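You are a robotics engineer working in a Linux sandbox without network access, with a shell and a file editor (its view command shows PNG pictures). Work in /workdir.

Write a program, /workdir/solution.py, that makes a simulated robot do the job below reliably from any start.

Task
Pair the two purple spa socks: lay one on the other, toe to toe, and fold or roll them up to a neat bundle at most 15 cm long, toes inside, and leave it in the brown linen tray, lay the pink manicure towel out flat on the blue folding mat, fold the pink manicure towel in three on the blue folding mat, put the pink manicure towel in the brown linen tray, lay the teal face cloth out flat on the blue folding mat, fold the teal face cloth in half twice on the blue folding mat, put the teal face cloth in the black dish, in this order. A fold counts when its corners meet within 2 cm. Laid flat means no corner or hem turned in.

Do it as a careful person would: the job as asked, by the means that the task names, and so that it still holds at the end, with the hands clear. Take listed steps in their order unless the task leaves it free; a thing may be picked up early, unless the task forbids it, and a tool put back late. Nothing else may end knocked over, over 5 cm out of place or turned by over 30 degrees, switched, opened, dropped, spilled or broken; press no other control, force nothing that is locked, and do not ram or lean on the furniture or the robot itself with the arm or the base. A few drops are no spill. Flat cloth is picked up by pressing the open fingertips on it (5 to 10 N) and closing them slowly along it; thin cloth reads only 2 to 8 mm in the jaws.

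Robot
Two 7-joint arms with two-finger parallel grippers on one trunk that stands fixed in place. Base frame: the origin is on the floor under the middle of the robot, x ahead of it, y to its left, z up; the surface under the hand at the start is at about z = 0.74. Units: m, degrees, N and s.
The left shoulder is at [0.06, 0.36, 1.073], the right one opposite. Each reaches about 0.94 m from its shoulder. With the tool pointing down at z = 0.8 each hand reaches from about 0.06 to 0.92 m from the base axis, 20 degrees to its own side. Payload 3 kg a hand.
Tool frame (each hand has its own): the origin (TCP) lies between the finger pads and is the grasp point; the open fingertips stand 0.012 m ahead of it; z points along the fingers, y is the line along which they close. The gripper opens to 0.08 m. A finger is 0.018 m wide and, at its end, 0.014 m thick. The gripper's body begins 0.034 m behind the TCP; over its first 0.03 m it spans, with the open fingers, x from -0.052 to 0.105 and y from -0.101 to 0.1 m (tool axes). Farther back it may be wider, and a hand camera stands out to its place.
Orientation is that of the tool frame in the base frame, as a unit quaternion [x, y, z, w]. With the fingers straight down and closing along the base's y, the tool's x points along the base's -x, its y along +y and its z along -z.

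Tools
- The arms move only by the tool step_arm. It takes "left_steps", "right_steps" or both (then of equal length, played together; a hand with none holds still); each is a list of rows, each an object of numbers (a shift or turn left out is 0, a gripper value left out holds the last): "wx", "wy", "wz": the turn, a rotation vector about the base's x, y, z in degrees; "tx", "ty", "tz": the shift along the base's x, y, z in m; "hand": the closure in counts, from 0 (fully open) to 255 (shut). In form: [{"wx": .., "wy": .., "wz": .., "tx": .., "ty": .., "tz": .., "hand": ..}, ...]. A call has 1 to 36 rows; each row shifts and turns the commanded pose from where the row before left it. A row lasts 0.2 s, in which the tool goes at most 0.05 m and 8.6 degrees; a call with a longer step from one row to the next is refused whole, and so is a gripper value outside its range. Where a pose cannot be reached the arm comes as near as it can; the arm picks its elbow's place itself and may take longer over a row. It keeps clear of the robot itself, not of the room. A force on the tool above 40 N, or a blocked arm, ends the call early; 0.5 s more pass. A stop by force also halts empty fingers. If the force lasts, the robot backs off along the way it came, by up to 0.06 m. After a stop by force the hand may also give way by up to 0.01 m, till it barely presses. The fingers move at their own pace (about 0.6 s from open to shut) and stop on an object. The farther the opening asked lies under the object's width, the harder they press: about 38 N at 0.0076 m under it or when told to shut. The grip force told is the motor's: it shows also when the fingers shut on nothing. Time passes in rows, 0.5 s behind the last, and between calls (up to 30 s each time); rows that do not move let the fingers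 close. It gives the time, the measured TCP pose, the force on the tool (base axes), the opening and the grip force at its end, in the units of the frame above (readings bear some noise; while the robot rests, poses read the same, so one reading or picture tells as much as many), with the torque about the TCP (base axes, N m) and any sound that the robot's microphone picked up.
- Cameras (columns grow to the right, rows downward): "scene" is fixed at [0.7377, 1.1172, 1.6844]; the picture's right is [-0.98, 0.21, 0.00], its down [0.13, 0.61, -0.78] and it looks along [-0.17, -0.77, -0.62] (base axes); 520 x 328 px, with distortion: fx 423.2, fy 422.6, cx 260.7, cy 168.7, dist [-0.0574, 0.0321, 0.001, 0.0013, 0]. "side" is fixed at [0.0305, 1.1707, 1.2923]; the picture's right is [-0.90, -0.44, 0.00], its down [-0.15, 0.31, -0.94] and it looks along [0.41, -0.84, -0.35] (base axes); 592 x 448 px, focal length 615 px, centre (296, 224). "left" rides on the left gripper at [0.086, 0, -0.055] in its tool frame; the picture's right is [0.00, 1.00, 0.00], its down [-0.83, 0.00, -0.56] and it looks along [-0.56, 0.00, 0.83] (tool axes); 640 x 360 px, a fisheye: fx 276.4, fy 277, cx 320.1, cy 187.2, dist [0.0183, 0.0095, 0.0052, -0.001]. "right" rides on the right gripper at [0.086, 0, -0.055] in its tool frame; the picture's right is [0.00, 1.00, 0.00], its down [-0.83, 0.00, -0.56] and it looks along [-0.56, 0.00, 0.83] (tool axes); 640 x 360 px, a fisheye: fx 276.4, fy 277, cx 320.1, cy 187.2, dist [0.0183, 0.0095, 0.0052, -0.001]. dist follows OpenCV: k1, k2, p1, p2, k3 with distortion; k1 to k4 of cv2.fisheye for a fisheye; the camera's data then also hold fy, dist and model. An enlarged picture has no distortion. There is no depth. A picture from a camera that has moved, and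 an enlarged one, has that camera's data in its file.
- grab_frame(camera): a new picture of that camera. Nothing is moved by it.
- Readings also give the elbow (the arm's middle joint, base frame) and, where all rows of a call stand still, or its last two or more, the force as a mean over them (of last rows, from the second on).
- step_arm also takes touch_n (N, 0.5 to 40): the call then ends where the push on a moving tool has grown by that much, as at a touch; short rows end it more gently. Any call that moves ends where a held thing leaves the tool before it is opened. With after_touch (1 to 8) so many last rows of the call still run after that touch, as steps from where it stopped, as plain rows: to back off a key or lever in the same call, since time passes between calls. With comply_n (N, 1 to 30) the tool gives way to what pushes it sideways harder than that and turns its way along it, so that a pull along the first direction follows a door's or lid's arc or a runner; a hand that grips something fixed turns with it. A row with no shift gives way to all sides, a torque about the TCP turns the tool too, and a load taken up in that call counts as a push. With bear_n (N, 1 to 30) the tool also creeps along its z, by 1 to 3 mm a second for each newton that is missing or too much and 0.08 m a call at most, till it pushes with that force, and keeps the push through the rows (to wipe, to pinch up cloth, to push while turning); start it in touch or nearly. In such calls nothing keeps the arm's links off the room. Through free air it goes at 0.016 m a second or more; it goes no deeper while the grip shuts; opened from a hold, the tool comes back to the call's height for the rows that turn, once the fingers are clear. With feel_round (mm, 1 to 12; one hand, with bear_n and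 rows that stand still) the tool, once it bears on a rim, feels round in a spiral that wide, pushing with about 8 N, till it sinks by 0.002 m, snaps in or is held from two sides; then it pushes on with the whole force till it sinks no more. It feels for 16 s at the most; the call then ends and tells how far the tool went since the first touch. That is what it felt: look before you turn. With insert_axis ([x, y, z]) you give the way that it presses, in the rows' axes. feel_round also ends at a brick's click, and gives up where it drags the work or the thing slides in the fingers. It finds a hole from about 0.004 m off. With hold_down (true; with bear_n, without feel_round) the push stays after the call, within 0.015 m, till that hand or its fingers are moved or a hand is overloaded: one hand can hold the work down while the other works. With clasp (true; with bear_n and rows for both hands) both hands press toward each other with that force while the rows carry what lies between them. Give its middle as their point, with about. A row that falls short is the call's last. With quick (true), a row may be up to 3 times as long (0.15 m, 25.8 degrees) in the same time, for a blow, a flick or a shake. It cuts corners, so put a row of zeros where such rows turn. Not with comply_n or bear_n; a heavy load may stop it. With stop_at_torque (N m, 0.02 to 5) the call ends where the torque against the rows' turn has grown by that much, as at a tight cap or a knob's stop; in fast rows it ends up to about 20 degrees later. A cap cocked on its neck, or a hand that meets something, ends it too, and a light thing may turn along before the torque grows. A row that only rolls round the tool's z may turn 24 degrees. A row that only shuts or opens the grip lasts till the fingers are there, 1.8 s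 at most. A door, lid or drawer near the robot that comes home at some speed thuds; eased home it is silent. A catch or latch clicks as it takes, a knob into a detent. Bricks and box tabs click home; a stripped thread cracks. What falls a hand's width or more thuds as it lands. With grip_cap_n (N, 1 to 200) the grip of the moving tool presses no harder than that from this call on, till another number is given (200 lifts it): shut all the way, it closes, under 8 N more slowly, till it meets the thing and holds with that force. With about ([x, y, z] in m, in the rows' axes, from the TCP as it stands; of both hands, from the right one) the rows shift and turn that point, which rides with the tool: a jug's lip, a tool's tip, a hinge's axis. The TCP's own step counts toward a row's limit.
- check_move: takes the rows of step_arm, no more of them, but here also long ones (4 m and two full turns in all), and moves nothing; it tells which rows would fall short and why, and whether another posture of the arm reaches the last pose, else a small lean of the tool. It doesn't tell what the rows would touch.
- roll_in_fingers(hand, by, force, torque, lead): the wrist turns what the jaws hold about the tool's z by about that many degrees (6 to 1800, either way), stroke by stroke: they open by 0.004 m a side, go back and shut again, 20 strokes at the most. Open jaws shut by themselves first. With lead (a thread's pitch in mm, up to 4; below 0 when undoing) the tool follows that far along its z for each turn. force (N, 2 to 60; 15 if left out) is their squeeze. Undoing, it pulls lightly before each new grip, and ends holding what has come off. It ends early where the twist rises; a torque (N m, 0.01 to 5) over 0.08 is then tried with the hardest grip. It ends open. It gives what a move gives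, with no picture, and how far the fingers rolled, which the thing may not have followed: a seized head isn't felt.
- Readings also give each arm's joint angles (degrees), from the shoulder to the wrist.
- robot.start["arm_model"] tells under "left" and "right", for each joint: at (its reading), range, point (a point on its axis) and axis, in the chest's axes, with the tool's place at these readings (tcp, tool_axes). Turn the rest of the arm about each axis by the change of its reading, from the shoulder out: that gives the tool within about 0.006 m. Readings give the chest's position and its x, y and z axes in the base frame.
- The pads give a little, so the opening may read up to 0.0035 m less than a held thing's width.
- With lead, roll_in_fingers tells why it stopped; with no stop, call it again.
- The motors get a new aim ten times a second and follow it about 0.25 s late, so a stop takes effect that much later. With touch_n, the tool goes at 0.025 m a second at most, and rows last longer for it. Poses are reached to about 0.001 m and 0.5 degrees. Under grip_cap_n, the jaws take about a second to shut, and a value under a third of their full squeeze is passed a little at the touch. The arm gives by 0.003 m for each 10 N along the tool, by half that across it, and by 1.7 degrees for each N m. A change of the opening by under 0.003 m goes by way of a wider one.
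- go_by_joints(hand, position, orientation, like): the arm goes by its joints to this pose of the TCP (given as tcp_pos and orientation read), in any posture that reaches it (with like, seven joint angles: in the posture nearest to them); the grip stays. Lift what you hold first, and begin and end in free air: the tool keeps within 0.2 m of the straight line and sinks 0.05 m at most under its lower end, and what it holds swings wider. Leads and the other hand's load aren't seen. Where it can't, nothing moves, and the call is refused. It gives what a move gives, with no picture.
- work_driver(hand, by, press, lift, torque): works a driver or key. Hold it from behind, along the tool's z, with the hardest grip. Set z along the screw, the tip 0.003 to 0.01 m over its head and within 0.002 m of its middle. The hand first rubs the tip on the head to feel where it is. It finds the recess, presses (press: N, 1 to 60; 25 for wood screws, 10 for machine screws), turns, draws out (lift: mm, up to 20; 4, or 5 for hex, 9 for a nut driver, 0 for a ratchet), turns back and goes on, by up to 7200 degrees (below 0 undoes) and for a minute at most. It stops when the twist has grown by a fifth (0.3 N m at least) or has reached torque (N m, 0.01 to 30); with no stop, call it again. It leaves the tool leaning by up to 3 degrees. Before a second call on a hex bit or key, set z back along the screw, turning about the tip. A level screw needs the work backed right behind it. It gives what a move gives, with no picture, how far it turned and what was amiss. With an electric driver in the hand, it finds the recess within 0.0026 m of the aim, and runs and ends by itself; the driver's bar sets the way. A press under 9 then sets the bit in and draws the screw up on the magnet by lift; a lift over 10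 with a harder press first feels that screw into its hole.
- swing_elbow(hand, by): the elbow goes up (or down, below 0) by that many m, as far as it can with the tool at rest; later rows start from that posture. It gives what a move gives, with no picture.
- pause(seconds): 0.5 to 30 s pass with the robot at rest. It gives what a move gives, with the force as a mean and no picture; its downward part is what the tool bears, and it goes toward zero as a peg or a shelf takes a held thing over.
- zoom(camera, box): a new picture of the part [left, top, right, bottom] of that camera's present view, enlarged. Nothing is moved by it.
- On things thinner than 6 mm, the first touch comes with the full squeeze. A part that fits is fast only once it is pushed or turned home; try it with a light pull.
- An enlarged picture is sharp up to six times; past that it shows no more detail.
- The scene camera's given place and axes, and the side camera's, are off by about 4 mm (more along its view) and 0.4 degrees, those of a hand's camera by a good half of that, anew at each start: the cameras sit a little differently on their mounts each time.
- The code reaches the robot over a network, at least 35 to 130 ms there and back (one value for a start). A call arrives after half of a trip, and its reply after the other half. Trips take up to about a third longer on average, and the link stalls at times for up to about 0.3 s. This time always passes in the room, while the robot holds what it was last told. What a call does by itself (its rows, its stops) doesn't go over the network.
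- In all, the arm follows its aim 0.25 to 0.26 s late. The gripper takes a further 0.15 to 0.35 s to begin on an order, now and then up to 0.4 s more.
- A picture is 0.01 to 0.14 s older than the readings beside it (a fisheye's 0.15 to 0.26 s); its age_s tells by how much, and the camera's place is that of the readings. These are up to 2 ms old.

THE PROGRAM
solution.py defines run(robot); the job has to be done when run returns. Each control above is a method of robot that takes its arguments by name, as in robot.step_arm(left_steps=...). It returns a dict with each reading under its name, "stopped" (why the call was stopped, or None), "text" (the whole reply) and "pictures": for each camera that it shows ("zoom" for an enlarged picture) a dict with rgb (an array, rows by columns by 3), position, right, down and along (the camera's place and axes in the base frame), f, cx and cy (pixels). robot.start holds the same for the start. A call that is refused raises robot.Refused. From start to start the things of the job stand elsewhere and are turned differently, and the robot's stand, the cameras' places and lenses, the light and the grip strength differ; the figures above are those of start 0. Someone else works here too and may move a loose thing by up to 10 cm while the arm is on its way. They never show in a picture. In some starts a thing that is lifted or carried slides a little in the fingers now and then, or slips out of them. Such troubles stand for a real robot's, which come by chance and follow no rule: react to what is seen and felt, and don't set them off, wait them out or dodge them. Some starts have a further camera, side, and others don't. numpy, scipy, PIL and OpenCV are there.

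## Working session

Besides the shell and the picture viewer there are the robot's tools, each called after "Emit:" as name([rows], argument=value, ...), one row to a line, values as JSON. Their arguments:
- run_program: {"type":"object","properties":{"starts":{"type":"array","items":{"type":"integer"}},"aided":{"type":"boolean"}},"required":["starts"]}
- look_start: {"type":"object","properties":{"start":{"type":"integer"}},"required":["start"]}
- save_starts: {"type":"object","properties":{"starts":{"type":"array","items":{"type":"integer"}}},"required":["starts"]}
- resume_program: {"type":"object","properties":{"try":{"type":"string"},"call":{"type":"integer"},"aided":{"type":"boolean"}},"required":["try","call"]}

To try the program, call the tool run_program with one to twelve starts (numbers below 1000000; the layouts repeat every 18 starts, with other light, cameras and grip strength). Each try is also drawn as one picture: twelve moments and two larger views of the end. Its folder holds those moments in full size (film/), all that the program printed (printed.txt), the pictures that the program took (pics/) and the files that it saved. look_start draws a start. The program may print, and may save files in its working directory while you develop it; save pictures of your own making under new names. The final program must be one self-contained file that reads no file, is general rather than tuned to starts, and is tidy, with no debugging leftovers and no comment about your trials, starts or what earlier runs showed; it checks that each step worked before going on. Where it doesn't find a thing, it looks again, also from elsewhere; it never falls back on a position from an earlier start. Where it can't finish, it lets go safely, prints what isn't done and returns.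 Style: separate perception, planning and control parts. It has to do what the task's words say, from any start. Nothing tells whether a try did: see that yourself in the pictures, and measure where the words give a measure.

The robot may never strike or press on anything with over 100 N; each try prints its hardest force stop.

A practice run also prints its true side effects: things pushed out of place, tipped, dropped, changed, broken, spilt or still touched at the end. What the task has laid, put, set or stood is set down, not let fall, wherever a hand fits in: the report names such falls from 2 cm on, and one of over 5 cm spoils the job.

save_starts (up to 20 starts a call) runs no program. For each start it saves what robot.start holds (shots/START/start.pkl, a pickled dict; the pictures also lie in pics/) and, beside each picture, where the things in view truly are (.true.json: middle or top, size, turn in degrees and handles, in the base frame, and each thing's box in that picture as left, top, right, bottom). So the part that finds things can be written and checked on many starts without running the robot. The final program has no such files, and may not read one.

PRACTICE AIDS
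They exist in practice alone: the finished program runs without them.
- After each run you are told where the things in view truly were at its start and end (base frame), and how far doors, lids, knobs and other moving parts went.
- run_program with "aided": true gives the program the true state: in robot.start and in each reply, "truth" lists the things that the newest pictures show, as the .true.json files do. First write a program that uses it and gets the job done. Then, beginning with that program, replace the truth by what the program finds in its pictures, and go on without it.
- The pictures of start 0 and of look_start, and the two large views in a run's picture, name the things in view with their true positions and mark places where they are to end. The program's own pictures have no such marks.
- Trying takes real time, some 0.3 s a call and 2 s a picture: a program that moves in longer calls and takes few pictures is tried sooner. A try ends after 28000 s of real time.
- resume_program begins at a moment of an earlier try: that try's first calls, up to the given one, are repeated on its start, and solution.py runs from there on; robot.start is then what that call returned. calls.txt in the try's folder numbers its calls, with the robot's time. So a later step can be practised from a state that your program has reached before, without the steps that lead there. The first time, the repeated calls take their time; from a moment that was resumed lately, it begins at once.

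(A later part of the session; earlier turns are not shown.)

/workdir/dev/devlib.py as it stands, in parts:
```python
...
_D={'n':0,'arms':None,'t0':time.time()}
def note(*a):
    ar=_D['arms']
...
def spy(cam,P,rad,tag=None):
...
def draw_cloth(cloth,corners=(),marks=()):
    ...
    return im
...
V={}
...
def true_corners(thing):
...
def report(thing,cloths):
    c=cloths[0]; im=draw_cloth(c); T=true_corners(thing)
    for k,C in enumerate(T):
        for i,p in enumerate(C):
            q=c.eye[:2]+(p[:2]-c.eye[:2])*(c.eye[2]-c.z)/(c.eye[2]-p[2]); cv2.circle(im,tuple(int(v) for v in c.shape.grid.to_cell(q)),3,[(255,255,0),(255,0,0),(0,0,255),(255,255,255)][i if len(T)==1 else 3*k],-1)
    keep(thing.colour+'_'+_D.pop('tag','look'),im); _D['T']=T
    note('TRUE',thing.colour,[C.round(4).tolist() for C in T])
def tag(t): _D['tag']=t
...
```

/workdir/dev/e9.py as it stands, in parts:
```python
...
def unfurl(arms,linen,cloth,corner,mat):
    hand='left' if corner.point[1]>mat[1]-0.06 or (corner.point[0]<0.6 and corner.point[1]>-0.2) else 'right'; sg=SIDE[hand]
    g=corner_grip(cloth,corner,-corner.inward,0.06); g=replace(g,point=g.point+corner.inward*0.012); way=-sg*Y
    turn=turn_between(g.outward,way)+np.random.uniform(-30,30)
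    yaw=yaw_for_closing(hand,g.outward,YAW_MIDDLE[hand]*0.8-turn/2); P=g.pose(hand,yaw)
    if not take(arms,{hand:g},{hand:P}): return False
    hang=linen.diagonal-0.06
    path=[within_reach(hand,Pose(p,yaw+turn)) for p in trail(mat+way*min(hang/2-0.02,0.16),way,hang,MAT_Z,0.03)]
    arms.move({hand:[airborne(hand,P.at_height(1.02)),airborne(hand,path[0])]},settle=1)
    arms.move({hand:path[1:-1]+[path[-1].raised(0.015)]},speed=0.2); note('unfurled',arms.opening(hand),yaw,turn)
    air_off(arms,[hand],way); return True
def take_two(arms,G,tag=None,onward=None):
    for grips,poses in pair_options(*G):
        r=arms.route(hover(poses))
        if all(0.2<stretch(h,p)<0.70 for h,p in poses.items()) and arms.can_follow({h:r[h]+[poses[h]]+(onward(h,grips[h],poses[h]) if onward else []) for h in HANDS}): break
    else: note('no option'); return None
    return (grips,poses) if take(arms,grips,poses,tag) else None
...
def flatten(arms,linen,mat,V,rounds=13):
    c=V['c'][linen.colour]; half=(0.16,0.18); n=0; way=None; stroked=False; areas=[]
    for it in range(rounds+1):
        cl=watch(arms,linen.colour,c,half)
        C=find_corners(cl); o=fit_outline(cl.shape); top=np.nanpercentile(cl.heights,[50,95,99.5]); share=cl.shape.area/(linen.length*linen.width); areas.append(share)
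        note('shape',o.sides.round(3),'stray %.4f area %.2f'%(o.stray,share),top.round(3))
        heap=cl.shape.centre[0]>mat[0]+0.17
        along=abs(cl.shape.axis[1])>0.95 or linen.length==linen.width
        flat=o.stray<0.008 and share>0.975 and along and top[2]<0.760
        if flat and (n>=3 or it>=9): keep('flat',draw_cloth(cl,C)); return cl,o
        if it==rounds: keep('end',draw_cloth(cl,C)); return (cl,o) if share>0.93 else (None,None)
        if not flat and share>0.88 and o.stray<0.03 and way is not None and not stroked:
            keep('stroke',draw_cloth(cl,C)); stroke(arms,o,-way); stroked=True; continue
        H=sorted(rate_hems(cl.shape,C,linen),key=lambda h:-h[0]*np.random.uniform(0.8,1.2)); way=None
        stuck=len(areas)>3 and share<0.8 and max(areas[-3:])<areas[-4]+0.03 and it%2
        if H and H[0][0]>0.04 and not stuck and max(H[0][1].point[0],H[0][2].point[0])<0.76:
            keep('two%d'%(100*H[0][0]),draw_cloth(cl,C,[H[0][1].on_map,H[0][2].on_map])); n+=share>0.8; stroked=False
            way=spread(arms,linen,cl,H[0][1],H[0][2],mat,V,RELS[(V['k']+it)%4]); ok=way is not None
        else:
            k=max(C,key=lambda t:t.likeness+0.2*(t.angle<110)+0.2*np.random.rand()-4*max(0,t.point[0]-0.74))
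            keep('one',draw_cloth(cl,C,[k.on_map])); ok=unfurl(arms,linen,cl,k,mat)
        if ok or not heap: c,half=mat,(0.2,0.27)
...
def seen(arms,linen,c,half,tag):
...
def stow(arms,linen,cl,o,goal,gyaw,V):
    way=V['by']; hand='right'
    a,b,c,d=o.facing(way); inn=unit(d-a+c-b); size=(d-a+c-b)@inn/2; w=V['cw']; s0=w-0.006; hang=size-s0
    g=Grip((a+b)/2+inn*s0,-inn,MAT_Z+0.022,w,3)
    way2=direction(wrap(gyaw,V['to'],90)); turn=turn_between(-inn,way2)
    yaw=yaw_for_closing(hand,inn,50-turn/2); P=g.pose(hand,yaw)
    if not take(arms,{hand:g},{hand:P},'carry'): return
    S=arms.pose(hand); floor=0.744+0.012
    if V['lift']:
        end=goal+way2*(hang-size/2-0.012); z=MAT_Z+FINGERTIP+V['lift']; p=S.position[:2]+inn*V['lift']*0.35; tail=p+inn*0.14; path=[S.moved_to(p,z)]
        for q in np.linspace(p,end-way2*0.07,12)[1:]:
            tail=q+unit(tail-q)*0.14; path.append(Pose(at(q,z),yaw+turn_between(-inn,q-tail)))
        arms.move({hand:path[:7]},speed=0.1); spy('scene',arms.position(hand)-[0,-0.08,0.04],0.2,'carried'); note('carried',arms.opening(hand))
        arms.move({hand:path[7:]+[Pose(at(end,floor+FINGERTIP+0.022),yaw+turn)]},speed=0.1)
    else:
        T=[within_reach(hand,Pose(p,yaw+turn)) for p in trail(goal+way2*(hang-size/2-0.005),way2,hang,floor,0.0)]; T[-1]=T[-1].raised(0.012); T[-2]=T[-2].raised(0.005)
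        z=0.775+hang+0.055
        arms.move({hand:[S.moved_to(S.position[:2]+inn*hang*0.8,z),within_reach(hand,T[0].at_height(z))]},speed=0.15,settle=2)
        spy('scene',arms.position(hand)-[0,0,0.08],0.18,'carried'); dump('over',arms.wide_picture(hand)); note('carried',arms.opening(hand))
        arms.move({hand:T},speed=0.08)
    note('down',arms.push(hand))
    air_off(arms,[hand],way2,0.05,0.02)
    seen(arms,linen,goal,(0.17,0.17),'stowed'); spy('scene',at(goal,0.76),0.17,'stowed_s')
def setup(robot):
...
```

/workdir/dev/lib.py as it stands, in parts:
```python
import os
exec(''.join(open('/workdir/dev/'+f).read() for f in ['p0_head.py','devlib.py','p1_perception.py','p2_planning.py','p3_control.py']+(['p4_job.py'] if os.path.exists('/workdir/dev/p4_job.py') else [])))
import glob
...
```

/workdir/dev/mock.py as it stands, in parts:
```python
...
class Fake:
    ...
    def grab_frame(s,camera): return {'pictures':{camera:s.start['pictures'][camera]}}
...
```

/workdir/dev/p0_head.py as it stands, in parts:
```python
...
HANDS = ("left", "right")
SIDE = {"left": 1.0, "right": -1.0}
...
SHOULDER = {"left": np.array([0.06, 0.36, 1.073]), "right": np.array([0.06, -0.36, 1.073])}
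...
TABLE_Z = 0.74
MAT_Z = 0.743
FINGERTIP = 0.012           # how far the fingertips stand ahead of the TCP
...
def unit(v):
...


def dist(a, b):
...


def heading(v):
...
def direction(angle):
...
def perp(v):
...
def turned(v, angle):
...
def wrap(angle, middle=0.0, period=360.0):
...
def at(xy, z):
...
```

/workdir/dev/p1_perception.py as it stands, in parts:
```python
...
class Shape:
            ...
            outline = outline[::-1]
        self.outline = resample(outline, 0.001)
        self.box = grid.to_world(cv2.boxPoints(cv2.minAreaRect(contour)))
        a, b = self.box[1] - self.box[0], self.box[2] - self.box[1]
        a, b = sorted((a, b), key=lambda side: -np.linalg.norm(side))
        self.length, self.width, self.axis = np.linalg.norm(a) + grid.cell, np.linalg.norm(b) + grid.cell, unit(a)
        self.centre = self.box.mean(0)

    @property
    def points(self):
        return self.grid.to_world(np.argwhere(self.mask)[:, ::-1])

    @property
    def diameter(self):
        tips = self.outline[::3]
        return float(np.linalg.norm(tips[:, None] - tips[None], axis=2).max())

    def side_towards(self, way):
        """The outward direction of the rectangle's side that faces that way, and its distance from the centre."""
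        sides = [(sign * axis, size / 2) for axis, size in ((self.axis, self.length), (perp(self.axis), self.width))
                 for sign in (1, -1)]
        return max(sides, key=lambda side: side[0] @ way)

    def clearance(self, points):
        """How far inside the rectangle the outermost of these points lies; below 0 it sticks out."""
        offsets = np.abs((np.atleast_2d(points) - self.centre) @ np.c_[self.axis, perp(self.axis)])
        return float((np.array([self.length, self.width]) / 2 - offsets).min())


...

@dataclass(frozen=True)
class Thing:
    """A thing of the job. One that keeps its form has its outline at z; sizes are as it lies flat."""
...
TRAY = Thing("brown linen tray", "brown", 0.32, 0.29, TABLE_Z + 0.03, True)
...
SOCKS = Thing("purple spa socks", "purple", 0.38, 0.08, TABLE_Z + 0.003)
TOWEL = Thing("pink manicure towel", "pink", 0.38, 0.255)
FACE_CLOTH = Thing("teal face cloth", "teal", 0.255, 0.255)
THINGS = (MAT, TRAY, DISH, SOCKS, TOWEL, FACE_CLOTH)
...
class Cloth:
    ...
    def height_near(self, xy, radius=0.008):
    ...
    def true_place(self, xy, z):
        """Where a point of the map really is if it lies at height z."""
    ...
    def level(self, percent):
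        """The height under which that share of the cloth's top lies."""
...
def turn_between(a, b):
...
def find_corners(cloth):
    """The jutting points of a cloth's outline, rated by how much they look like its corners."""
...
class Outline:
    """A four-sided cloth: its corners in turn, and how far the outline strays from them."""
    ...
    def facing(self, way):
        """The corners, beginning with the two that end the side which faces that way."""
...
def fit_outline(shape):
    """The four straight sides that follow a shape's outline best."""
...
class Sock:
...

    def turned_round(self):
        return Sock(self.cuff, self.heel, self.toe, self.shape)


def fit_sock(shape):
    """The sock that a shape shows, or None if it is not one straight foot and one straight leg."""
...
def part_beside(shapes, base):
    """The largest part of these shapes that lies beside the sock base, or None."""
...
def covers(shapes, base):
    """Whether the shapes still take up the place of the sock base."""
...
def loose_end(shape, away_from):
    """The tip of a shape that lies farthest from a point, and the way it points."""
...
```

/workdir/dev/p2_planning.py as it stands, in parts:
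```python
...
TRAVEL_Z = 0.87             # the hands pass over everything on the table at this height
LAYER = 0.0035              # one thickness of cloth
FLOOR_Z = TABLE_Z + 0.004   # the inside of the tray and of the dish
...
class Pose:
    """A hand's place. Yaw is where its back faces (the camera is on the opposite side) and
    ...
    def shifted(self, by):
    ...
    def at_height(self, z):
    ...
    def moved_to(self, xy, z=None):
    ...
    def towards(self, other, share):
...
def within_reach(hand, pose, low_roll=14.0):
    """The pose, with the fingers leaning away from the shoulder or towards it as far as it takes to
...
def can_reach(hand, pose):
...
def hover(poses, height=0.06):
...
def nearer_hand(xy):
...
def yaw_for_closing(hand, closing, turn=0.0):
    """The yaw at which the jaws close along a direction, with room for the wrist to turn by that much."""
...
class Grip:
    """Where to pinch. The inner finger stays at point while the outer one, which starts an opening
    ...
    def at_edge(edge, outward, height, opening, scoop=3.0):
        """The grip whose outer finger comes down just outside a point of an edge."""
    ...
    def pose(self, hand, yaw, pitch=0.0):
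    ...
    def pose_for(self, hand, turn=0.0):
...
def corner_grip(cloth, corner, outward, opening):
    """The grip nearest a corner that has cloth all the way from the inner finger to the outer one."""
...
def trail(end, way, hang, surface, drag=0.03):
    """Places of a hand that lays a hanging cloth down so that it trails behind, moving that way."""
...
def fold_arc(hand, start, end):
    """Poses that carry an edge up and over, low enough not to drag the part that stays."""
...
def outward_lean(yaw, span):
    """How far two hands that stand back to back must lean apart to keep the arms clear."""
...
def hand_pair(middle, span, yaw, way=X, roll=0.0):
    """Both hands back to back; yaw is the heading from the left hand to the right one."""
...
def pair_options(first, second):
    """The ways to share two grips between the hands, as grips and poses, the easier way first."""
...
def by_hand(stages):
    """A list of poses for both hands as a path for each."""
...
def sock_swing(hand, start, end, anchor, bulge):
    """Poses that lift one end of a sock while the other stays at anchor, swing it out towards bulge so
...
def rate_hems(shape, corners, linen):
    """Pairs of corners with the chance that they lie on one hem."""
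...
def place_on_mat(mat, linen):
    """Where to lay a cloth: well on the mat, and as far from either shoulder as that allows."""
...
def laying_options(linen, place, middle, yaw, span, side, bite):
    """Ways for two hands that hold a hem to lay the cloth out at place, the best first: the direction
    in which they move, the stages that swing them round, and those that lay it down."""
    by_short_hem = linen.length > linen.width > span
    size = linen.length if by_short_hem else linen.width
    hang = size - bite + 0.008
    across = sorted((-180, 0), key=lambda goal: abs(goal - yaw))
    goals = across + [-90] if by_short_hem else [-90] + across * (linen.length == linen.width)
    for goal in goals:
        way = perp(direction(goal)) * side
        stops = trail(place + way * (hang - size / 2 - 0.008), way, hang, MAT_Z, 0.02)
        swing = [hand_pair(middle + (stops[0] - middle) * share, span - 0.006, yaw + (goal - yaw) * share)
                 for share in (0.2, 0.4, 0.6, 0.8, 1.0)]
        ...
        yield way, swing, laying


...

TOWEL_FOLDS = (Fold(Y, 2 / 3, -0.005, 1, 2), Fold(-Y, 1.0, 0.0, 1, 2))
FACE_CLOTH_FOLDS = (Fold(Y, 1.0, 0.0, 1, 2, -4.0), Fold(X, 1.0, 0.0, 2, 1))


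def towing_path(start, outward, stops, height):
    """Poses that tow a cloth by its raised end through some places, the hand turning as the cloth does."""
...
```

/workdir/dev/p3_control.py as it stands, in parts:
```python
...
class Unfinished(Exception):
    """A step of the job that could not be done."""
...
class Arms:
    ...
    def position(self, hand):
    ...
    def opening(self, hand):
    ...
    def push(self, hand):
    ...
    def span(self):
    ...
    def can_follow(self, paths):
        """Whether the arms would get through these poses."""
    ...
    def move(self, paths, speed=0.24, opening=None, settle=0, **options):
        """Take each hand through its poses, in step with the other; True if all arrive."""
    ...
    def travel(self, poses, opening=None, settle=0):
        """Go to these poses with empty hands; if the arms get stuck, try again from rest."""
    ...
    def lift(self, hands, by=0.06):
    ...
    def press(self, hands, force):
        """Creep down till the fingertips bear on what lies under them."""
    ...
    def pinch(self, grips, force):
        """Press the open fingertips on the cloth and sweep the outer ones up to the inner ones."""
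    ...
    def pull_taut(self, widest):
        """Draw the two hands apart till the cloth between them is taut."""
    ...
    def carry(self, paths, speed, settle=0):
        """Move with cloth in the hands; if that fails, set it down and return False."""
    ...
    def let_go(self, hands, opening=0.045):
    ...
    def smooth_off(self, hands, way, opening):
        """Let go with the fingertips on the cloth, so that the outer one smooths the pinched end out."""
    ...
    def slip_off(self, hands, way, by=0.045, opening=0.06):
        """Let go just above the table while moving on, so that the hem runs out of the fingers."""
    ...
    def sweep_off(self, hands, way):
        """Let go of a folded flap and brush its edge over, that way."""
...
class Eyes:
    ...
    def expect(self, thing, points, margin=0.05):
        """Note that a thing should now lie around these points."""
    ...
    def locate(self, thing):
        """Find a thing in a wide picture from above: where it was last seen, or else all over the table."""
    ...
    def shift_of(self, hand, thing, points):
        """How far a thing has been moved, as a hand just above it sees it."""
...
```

```bash
cd /workdir/dev && python3 - <<'E'
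s=open('p1_perception.py').read()
s=s.replace('"pink", 0.38, 0.255)','"pink", 0.38, 0.26)').replace('"teal", 0.255, 0.255)','"teal", 0.26, 0.26)')
s=s.replace('''@dataclass
class Sock:''','''def is_flat(cloth, outline, linen):
    """Whether a cloth lies spread to its full size, with no ridge and no corner or hem turned in."""
    sharp = [corner.on_map for corner in find_corners(cloth) if corner.likeness > 0.15]
    note("flat?", "%.3f" % (cloth.shape.area / linen.length / linen.width), outline.sides.round(3), "stray %.4f ridge %.4f" % (outline.stray, cloth.level(97) - cloth.level(25)), "base %.4f" % cloth.level(25), [int(100 * c.likeness) for c in find_corners(cloth)])  # DEV
    return (cloth.shape.area > 0.96 * linen.length * linen.width and outline.stray < 0.0105
            and cloth.level(97) - cloth.level(25) < 0.008
            and all(any(dist(corner, point) < 0.015 for point in sharp) for corner in outline.corners))


@dataclass
class Sock:''')
s=s.replace('''    def turned_round(self):
        return Sock(self.cuff, self.heel, self.toe, self.shape)
''','''    @property
    def heel_side(self):
        return -unit(self.foot + self.leg)

    def lies_like(self, other):
        return self.bend == other.bend and self.foot @ other.foot > 0.85 and dist(self.heel, other.heel) < 0.25
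''')
open('p1_perception.py','w').write(s)
s=open('p2_planning.py').read()
s=s.replace('place + way * (hang - size / 2 - 0.008), way, hang, MAT_Z, 0.02)','place + way * (hang - size / 2 + 0.01), way, hang, MAT_Z, 0.025)')
open('p2_planning.py','w').write(s)
s=open('devlib.py').read()
s=s.replace("""    c=cloths[0]; im=draw_cloth(c); T=true_corners(thing)
""","""    c=cloths[0]; im=draw_cloth(c); T=true_corners(thing)
    if not T and 'truth' in _D['arms'].robot.start:
        _D['truth']=_D['arms'].robot.grab_frame(camera=nearer_hand(c.shape.centre+Y*0.22)).get('truth'); T=true_corners(thing); note('truth by wide')
""")
open('devlib.py','w').write(s)
E
cat > p4_job.py <<'E'
# ======================================================================== the job

LONGEST_BUNDLE = 0.148


class Task:
    """What the steps of the job share: the arms, the eyes and taking hold of cloth."""

    def __init__(self, arms, eyes, thing):
        self.arms, self.eyes, self.thing = arms, eyes, thing
        self.chance = np.random.default_rng(0)
        self.cloths = []
        self.found_moved = False

    def watch(self, stereo=True):
        self.cloths = self.eyes.watch(self.thing, stereo)
        return self.cloths[0]

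    def take(self, grips, poses, force=7.0, thinnest=0.0):
        """Pinch at these grips, unless the cloth was moved meanwhile; True if every hand has a hold."""
        hands = list(poses)
        if not self.arms.travel(hover(poses), opening={hand: grips[hand].opening for hand in hands}, settle=1):
            return False
        points = np.vstack([cloth.surface for cloth in self.cloths])
        shift = self.eyes.shift_of(hands[0], self.thing, points)
        self.found_moved = shift.any() and not self.found_moved
        if self.found_moved:
            self.eyes.expect(self.thing, points[:, :2] + shift, 0.07)
            return False
        if (self.arms.move(poses) and self.arms.pinch(grips, force)
                and all(self.arms.opening(hand) > thinnest for hand in hands)):
            return True
        self.arms.let_go(hands, max(grip.opening for grip in grips.values()))
        return False

    def take_one(self, hand, grip, turn=0.0, **options):
        return self.take({hand: grip}, {hand: grip.pose_for(hand, turn)}, **options)

    def choose_pair(self, first, second, onward=lambda hand, grip, pose: []):
        """The grips and poses with which both arms get to two grips and on from there, or None."""
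        for grips, poses in pair_options(first, second):
            route = self.arms.route(hover(poses))
            if self.arms.can_follow({hand: route[hand] + [poses[hand]] + onward(hand, grips[hand], poses[hand])
                                     for hand in HANDS}):
                return grips, poses
        note("no option", first.point, second.point)  # DEV
        return None

    def container_shift(self, hand, container, shape):
        """How far the container under a hand has been moved since it was seen."""
        return self.eyes.shift_of(hand, container, np.c_[shape.points, np.full(len(shape.points), container.z)])


class SockTask(Task):
    """Pairs the socks where they lie, folds them up and puts the bundle in the tray."""

    HAND = "left"

    def steps(self):
        for _ in range(3):
            yield "pair the two purple spa socks"
            pair = self.pair_up()
            yield "fold the socks up to a bundle"
            if self.fold_toes_in(pair) and self.fold_up(pair):
                yield "put the bundle in the brown linen tray"
                if self.stow():
                    return
            self.eyes.locate(SOCKS)
        raise Unfinished("the socks did not stay in a bundle")

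    def pair_up(self):
        """Move one sock onto the other, first its cuff and then its toe; returns the lower sock."""
        base = None
        for _ in range(12):
            tag("pairing")  # DEV
            self.watch()
            shapes = [cloth.shape for cloth in self.cloths]
            socks = [sock for sock in map(fit_sock, shapes) if sock]
            note("socks", [(round(c.shape.area, 4), round(c.level(50), 4)) for c in self.cloths], len(socks))  # DEV
            if len(socks) == 2 and socks[0].lies_like(socks[1]):
                top, base = sorted(socks, key=lambda sock: sock.heel @ socks[0].heel_side)
                self.move_end(top.cuff, top.leg, top.toe, base.cuff + base.leg * 0.008, base.leg, base, 0.045)
                continue
            if base is None or not covers(shapes, base):
                base = socks[0] if socks else None
            loose = part_beside(shapes, base) if base else None
            note("loose", loose and loose.area)  # DEV
            if base and len(shapes) == 1 and (loose is None or loose.area < 0.12 * base.shape.area):
                return base
            if loose is not None and len(shapes) == 1:
                toe, foot = loose_end(loose, base.cuff)
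                if abs(dist(toe, base.cuff) - dist(base.toe, base.cuff)) < 0.06 and dist(toe, base.toe) > 0.05:
                    self.move_end(toe, foot if foot @ base.foot > 0.5 else base.foot, base.cuff, base.toe, base.foot, base, 0.052)
                    continue
            self.lay_out(loose or shapes[-1], base)
            self.eyes.locate(SOCKS)
        raise Unfinished("the socks could not be laid on one another")

    def move_end(self, tip, outward, anchor, goal, goal_outward, base, opening):
        """Lay one end of the upper sock on that of the lower one."""
        grip, turn = Grip.at_edge(tip, outward, TABLE_Z + LAYER, opening), turn_between(outward, goal_outward)
        if self.take_one(self.HAND, grip, turn):
            start = self.arms.pose(self.HAND)
            end = Pose(at(goal - goal_outward * dist(tip, grip.point), TABLE_Z + FINGERTIP + 0.011), start.yaw + turn)
            if self.arms.carry({self.HAND: sock_swing(self.HAND, start, end, anchor, base.heel_side)}, 0.16):
                self.arms.smooth_off([self.HAND], goal_outward, opening + 0.005)

    def lay_out(self, shape, base):
        """Pick a sock up by an end and lay it stretched out beside the other one."""
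        sock, mat = fit_sock(shape), self.eyes.mat
        tip, outward = (sock.toe, sock.foot) if sock else loose_end(shape, base.heel if base else shape.middle)
        hand = "left" if tip[1] > mat.centre[1] - mat.length / 2 else "right"
        end, way, foot = sock_lane(hand, mat, base, [cloth.shape for cloth in self.cloths if cloth.shape is not shape])
        if sock and base and sock.bend != base.bend:
            foot = -foot
        cloth = min(self.cloths, key=lambda c: np.linalg.norm(c.shape.outline - tip, axis=1).min())
        grip = Grip.at_edge(tip, outward, max(cloth.height_near(tip - outward * 0.03), TABLE_Z + LAYER), 0.055)
        turn = turn_between(outward, foot)
        note("lay out", tip, outward, end, way, turn)  # DEV
        if self.take_one(hand, grip, turn):
            start = self.arms.pose(hand)
            path = [Pose(stop, start.yaw + turn) for stop in trail(end, way, 0.30, TABLE_Z)]
            path = [within_reach(hand, pose) for pose in [start.at_height(1.05)] + path]
            if self.arms.carry({hand: path[:2]}, 0.2, settle=3) and self.arms.carry({hand: path[2:]}, 0.15):
                self.arms.slip_off([hand], way)
            self.eyes.expect(SOCKS, [end, end - way * 0.35], 0.2)

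    def fold_over(self, grip, target, way, top, thinnest):
        """Pinch one end of the pair and fold it over to a target, where that end points that way."""
        turn = turn_between(grip.outward, -way)
        if self.take_one(self.HAND, grip, turn, thinnest=thinnest):
            start = self.arms.pose(self.HAND)
            end = Pose(at(target, top + FINGERTIP + 0.004), start.yaw + turn)
            if self.arms.carry({self.HAND: fold_arc(self.HAND, start, end)}, 0.14):
                self.arms.sweep_off([self.HAND], way)

    def span_along(self, pair):
        """From where to where the socks reach along the leg, counted from the heel."""
        run = (np.vstack([cloth.surface for cloth in self.cloths])[:, :2] - pair.heel) @ pair.leg
        return np.percentile(run, [0.1, 99.9])

    def fold_toes_in(self, pair):
        """Fold both feet over the heels onto the legs."""
        for _ in range(3):
            grip = Grip.at_edge(pair.toe, pair.foot, TABLE_Z + 2 * LAYER, 0.062)
            self.fold_over(grip, pair.heel + pair.leg * (dist(grip.point, pair.heel) - 0.03), pair.leg, TABLE_Z + 0.01, 0.0)
            tag("half")  # DEV
            shape = self.watch().shape
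            note("half", shape.length, shape.width, self.span_along(pair))  # DEV
            if len(self.cloths) == 1 and shape.length < 0.26 and shape.width < 0.14:
                return True
            pair = fit_sock(shape)
            if pair is None or len(self.cloths) > 1:
                break
        return False

    def fold_up(self, pair):
        """Fold the heels over onto the cuffs, which covers the toes."""
        for thinnest in (0.0062, 0.0062, 0.0, 0.0):
            low, high = self.span_along(pair)
            middle = self.cloths[0].shape.middle
            heel = middle - pair.leg * ((middle - pair.heel) @ pair.leg)
            grip = Grip.at_edge(heel + pair.leg * low, -pair.leg, TABLE_Z + 0.015, 0.065)
            target = heel + pair.leg * (high - V.get("cuffs", 0.035))
            self.fold_over(grip, target, pair.leg, max(self.cloths[0].height_near(target), TABLE_Z + 0.012) + 0.012, thinnest)
            tag("bundle")  # DEV
            self.watch()
            if self.is_bundle():
                return True
            if self.cloths[0].shape.length < 0.19:
                break
        return False

    def is_bundle(self):
        cloth = self.cloths[0]
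        note("bundle", len(self.cloths), cloth.shape.length, cloth.shape.width, cloth.shape.diameter, cloth.level(50), cloth.level(95))  # DEV
        return len(self.cloths) == 1 and cloth.shape.length <= LONGEST_BUNDLE

    def stow(self, leg=None):
        """Carry the bundle into the tray, by way of the mat if no hand reaches both."""
        for _ in range(6):
            tray = self.eyes.locate(TRAY)
            if tray.clearance(self.cloths[0].surface[:, :2]) > 0:
                return True
            self.carry_bundle(tray)
            tag("moved")  # DEV
            self.watch()
            if not self.is_bundle():
                break
        return False

    def carry_bundle(self, tray):
        cloth = self.cloths[0]
        grip = bundle_grip(cloth)
        hand, goal, to_tray = bundle_route(grip, tray, self.eyes.mat)
        turn = min((wrap(heading(tray.axis) - heading(grip.outward), middle, 90) for middle in (0, 45, -45)),
                   key=lambda turn: abs(wrap(yaw_for_closing(hand, grip.outward) + turn - heading(goal - SHOULDER[hand][:2]), 0, 180)))
        if not self.take_one(hand, grip, thinnest=0.0075):
            return
        start = self.arms.pose(hand)
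        place = goal + turned(grip.point - cloth.shape.centre, turn) * 0.6
        above = Pose(at(place, TRAVEL_Z + 0.02), start.yaw + turn)
        if not self.arms.carry({hand: [within_reach(hand, pose) for pose in
                                       (start.at_height(above.position[2]), start.towards(above, 0.5).at_height(above.position[2]), above)]}, 0.16, settle=1):
            return
        spy("scene", self.arms.position(hand) - [0, 0, 0.04], 0.13, "carried")  # DEV
        if to_tray:
            place = place + self.container_shift(hand, TRAY, tray)
        self.eyes.expect(SOCKS, [place], 0.13)
        if self.arms.carry({hand: within_reach(hand, above.moved_to(place, FLOOR_Z + FINGERTIP + 0.014), 8.0)}, 0.08):
            note("down", self.arms.push(hand))  # DEV
            self.arms.let_go([hand], 0.07)


class LinenTask(Task):
    """Lays a cloth out flat on the mat, folds it and puts it in a container."""

    def __init__(self, arms, eyes, thing, folds, container):
        super().__init__(arms, eyes, thing)
        self.folds, self.container = folds, container

    def steps(self):
        for _ in range(3):
            yield "lay the %s out flat" % self.thing.name
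            outline = self.lay_flat()
            yield "fold the " + self.thing.name
            for fold in self.folds:
                outline = outline and self.fold(outline, fold)
            if outline:
                yield "put the %s in the %s" % (self.thing.name, self.container.name)
                if self.stow(outline):
                    return
        raise Unfinished("the %s did not stay folded" % self.thing.name)

    def lay_flat(self):
        """Work on the cloth till it lies flat and square on the mat; returns its outline."""
        linen, mat = self.thing, self.eyes.mat
        place, laid_way, shares = place_on_mat(mat, linen), None, []
        for _ in range(18):
            cloth = self.watch()
            outline = fit_outline(cloth.shape)
            shares.append(cloth.shape.area / (linen.length * linen.width))
            square = cloth.shape.side_towards(mat.axis)[0] @ mat.axis > 0.95 and (
                linen.length == linen.width or abs(cloth.shape.axis @ mat.axis) > 0.9)
            if is_flat(cloth, outline, linen) and square:
                note("off place", outline.middle - place, mat.clearance(outline.corners))  # DEV
                if mat.clearance(outline.corners) > 0.002:
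                    return outline
                way = mat.side_towards(place - outline.middle - 0.6 * mat.axis * ((place - outline.middle) @ mat.axis))[0]
                if self.stroke(outline, way, (place - outline.middle) @ way):
                    continue
            elif shares[-1] > 0.86 and outline.stray < 0.03 and laid_way is not None:
                way, laid_way = -laid_way, None
                if self.stroke(outline, way, 0.035):
                    continue
            stuck = len(shares) > 3 and shares[-1] < 0.8 and max(shares[-3:]) < shares[-4] + 0.03
            laid_way = self.open_up(cloth, place, stuck and len(shares) % 2 == 0)
        raise Unfinished("the %s would not lie flat" % linen.name)

    def open_up(self, cloth, place, afresh):
        """Spread the cloth by a hem if one shows, or else unfurl it; returns the way it was spread."""
        corners = find_corners(cloth)
        hems = [hem for hem in rate_hems(cloth.shape, corners, self.thing)
                if hem[0] > 0.04 and max(hem[1].point[0], hem[2].point[0]) < 0.76]
        folded = cloth.shape.area < 0.55 * self.thing.length * self.thing.width and fit_outline(cloth.shape).stray < 0.012
        for _, a, b in sorted(hems, key=lambda hem: -hem[0] * self.chance.uniform(0.8, 1.2))[:0 if afresh or folded else 3]:
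            across = perp(unit(b.point - a.point))
            outward = -across * np.sign(across @ (cloth.shape.middle - a.point))
            choice = self.choose_pair(*(corner_grip(cloth, corner, outward, 0.055) for corner in (a, b)))
            if choice:
                tag("spread")  # DEV
                return self.spread(*choice, place) if self.take(*choice) else None
        tag("unfurled")  # DEV
        if folded or not corners or (afresh and self.chance.random() < 0.5):
            top = cloth.height_near(cloth.shape.middle, 0.02)
            outward = direction(self.chance.uniform(0, 360))
            tag("plucked")  # DEV
            self.unfurl(Grip(cloth.true_place(cloth.shape.middle, top) - outward * 0.02, outward, top, 0.045), place, V.get("pluck", 2.5))
        else:
            corner = max(corners, key=lambda c: c.likeness + 0.2 * (c.angle < 110) + 0.2 * self.chance.random()
                         - 4 * max(0, c.point[0] - 0.74))
            grip = corner_grip(cloth, corner, -corner.inward, 0.06)
            self.unfurl(replace(grip, point=grip.point + corner.inward * self.chance.uniform(0.012, 0.025)), place, 7.0)
        return None

    def unfurl(self, grip, place, force):
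        """Lift the cloth by one point so that it falls open, and trail it across the mat."""
        hand = "left" if grip.point[1] > -0.1 or (grip.point[0] < 0.6 and grip.point[1] > -0.2) else "right"
        way, hang = -SIDE[hand] * Y, self.thing.diagonal - 0.06
        turn = turn_between(grip.outward, way) + self.chance.uniform(-30, 30)
        if self.take_one(hand, grip, turn, force=force):
            start = self.arms.pose(hand)
            stops = trail(place + way * min(hang / 2 - 0.02, 0.16), way, hang, MAT_Z)
            path = [within_reach(hand, pose) for pose in [start.at_height(1.02)] + [Pose(stop, start.yaw + turn) for stop in stops]]
            self.eyes.expect(self.thing, self.eyes.mat.box, 0.03)
            if self.arms.carry({hand: path[:2]}, 0.24, settle=1) and self.arms.carry({hand: path[2:]}, 0.2):
                self.arms.slip_off([hand], way)

    def spread(self, grips, poses, place):
        """Lift the hem that both hands hold, stretch it and lay the cloth down behind it."""
        arms, yaw = self.arms, poses["left"].yaw
        side = np.sign(perp(direction(yaw)) @ grips["left"].outward)
        middle = at(0.15 * (poses["left"].xy + poses["right"].xy) + 0.7 * (place + X * 0.04), 0.94)
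        yaw += np.clip(-90 - yaw, -30, 30)
        self.eyes.expect(self.thing, self.eyes.mat.box, 0.03)
        if not arms.carry(by_hand([hover({hand: arms.pose(hand) for hand in HANDS}), hand_pair(middle, arms.span() - 0.004, yaw)]), 0.24):
            return None
        arms.pull_taut(self.thing.length - 0.005)
        options = list(laying_options(self.thing, place, middle, yaw, arms.span(), side, grips["left"].opening))
        way, swing, laying = next((option for option in options if arms.can_follow(by_hand(option[1] + option[2]))), options[-1])
        note("laying", round(arms.span(), 3), round(yaw), way.round())  # DEV
        if not (arms.carry(by_hand(swing), 0.24, settle=1) and arms.carry(by_hand(laying), 0.16)):
            return None
        arms.slip_off(HANDS, way)
        return way

    def stroke(self, outline, way, by):
        """Press on the hem that faces that way and draw it outward, which smooths the cloth and moves it."""
        a, b, c, d = outline.facing(way)
        outward, inset = unit(a + b - c - d), unit(b - a) * 0.03
        pull = at(outward * by, 0)
        choice = self.choose_pair(*(Grip(point - outward * 0.05, outward, MAT_Z + LAYER, 0.02) for point in (a + inset, b - inset)),
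                                  onward=lambda hand, grip, pose: [pose.shifted(pull)])
        if not choice or not self.arms.travel(hover(choice[1]), opening=dict.fromkeys(HANDS, 0.02)):
            return False
        tag("stroked")  # DEV
        if self.arms.move(choice[1]) and self.arms.press(HANDS, 3.0):
            self.arms.move({hand: self.arms.pose(hand).shifted(pull) for hand in HANDS}, 0.04, bear_n=3.0)
        self.arms.lift(HANDS)
        self.eyes.expect(self.thing, outline.corners + pull[:2])
        return True

    def fold(self, outline, fold):
        """Make one fold; returns the new outline, or None if the fold went wrong."""
        for _ in range(4):
            wanted = fold.sides_after(outline)
            self.turn_flap(outline, fold)
            tag("fold")  # DEV
            before, outline = outline, fit_outline(self.watch().shape)
            sides = Outline(outline.facing(fold.way), 0).sides
            note("fold", (sides - wanted).round(4), "stray %.4f" % outline.stray, "top %.4f %.4f" % (self.cloths[0].level(50), self.cloths[0].level(97)))  # DEV
            if outline.stray < 0.02 and np.abs(sides - wanted).max() < V.get("tol", 0.03):
                return outline
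            if outline.stray > before.stray + 0.012 or abs(outline.sides.sum() - before.sides.sum()) > 0.04:
                break
        return None

    def turn_flap(self, outline, fold):
        cloth, moves = self.cloths[0], dict(fold.moves(outline))

        def arc(hand, grip, start):
            top = max(cloth.height_near(moves[grip]) - 0.002, grip.height) + fold.layers * LAYER
            lean = outward_lean(start.yaw, dist(*moves.values())) if fold.hands == 2 else 0.0
            return fold_arc(hand, start, Pose(at(moves[grip], top + FINGERTIP + 0.006), start.yaw + fold.skew, lean))

        if fold.hands == 2:
            choice = self.choose_pair(*moves, onward=arc)
        else:
            hand, (grip,) = nearer_hand(outline.middle), moves
            choice = {hand: grip}, {hand: grip.pose_for(hand)}
        if choice and self.take(*choice, thinnest=0.0032 * fold.layers):
            grips = choice[0]
            if self.arms.carry({hand: arc(hand, grip, self.arms.pose(hand)) for hand, grip in grips.items()}, 0.12):
                self.arms.sweep_off(list(grips), -next(iter(grips.values())).outward)

    def stow(self, outline):
        """Bring the folded cloth into its container; True if it lies there still folded."""
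        folded = np.sort(outline.sides)
        for _ in range(5):
            container = self.eyes.locate(self.container)
            note("clearance", container.clearance(outline.corners))  # DEV
            if container.clearance(outline.corners) > 0:
                return True
            (self.tow_in if self.container is TRAY else self.lift_in)(outline, container)
            tag("stowed")  # DEV
            outline = fit_outline(self.watch().shape)
            note("stowed", (np.sort(outline.sides) - folded).round(4), "stray %.4f" % outline.stray)  # DEV
            spy("scene", at(outline.middle, 0.76), 0.17, "stowed_s")  # DEV
            if outline.stray > 0.025 or np.abs(np.sort(outline.sides) - folded).max() > V.get("tol", 0.03):
                break
        return False

    def tow_in(self, outline, tray):
        """Tow the towel by one end over the rim into the half of the tray that is still free."""
        hand, shape = "right", self.cloths[0].shape
        way, goal = towel_place(tray)
        inside = tray.clearance(outline.middle) > 0
        lead = shape.axis * np.sign(shape.axis @ (goal - outline.middle if inside else X + way))
        way = way * np.sign(way @ lead) if inside else way
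        a, b, c, d = outline.facing(lead)
        grip = Grip.at_edge((a + b) / 2, unit(a + b - c - d), MAT_Z + 0.022, 0.06)
        turn = turn_between(grip.outward, way)
        if not self.take_one(hand, grip, turn, thinnest=0.007):
            return
        start, height = self.arms.pose(hand), MAT_Z + FINGERTIP + 0.075
        end = goal + way * (shape.length / 2 - dist(grip.point, (a + b) / 2) + V.get("tow", 0.0))
        rim = goal - way * 0.16 + X * 0.02
        first = start.moved_to(start.xy - grip.outward * 0.025, height)
        if not inside:
            if not self.arms.carry({hand: [first] + towing_path(first, grip.outward, [rim], height)}, 0.1, settle=1):
                return
            shift = self.container_shift(hand, TRAY, tray)
            spy("scene", self.arms.position(hand) - [0, -0.08, 0.04], 0.2, "carried")  # DEV
            end, goal, first = end + shift, goal + shift, self.arms.pose(hand)
        last = Pose(at(end, FLOOR_Z + FINGERTIP + 0.034), start.yaw + turn)
        self.eyes.expect(self.thing, [goal], 0.17)
        if self.arms.carry({hand: [first, last.moved_to(end - way * 0.05, height), last]}, 0.1):
            self.arms.slip_off([hand], way, 0.012, 0.05)

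    def lift_in(self, outline, dish):
        self.carry_quarter(outline, dish.centre, dish, V["carry"])


E
cat >> p2_planning.py <<'E'
def sock_lane(hand, mat, base, others):
    """Where to lay out a sock: the place of its toe end, the way to trail it and the way its foot points."""
    if hand == "right":
        return mat.centre + Y * 0.15, Y, Y
    if base:
        way = unit(base.toe - base.cuff)
        beside = perp(way) * np.sign(perp(way) @ (mat.centre + [0.04, 0.41] - base.shape.middle))
        return base.toe - base.foot * 0.05 + beside * 0.135, way, base.foot
    lanes = [mat.centre + [-0.08, mat.length / 2 + gap] for gap in (0.12, 0.27)]
    return max(lanes, key=lambda lane: min([abs(shape.middle[1] - lane[1]) for shape in others], default=0)), -X, -X


def tray_halves(tray):
    """The middles of the tray's near half and far half, and the way along them away from the mat."""
    outward, half = tray.side_towards(X)
    return tray.centre - outward * (half / 2 - 0.003), tray.centre + outward * (half / 2 - 0.009), tray.side_towards(-Y)[0]


def towel_place(tray):
    _, far, way = tray_halves(tray)
    return way, far


def bundle_grip(cloth):
    """A grip that reaches right through the bundle, over its last fold."""
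    shape, surface = cloth.shape, cloth.surface
    if V.get("bundle") == "across":  # DEV
        out = perp(V["leg"]); return Grip(np.median(surface[:, :2], 0) - V["leg"] * 0.01 - out * 0.04, out, TABLE_Z + 0.025, 0.08)  # DEV
    out = -V["leg"]
    run = surface[:, :2] @ out
    middle = surface[:, :2].mean(0)
    return Grip.at_edge(middle + out * (np.percentile(run, 99) - middle @ out - V.get("bite", 0.005)), out, TABLE_Z + 0.025, 0.08)


def bundle_route(grip, tray, mat):
    """The hand that takes the bundle, where it brings it, and whether that is in the tray."""
    near, _, way = tray_halves(tray)
    if can_reach("right", grip.pose_for("right")) and grip.point[1] < mat.centre[1] + mat.length / 2:
        return "right", near - way * 0.06, True
    goal = near - way * (tray.side_towards(way)[1] - 0.085)
    if dist(goal, SHOULDER["left"][:2]) < V.get("direct", 0.81):
        return "left", goal, True
    return "left", np.array([mat.centre[0] + 0.03, np.clip(0.0, mat.centre[1] - 0.1, mat.centre[1] + 0.1)]), False


E
python3 - <<'E'
s=open('/workdir/dev/p2_planning.py').read()
s=s.replace('''

TOWEL_FOLDS =''','''
    def sides_after(self, outline):
        """The lengths that the outline's sides should have after the fold, beginning with the fold line."""
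        return Outline(outline.facing(self.way), 0).sides * np.array([1, 1 - self.share / 2] * 2)


TOWEL_FOLDS =''')
open('/workdir/dev/p2_planning.py','w').write(s)
E
```

```text
(no output)
```

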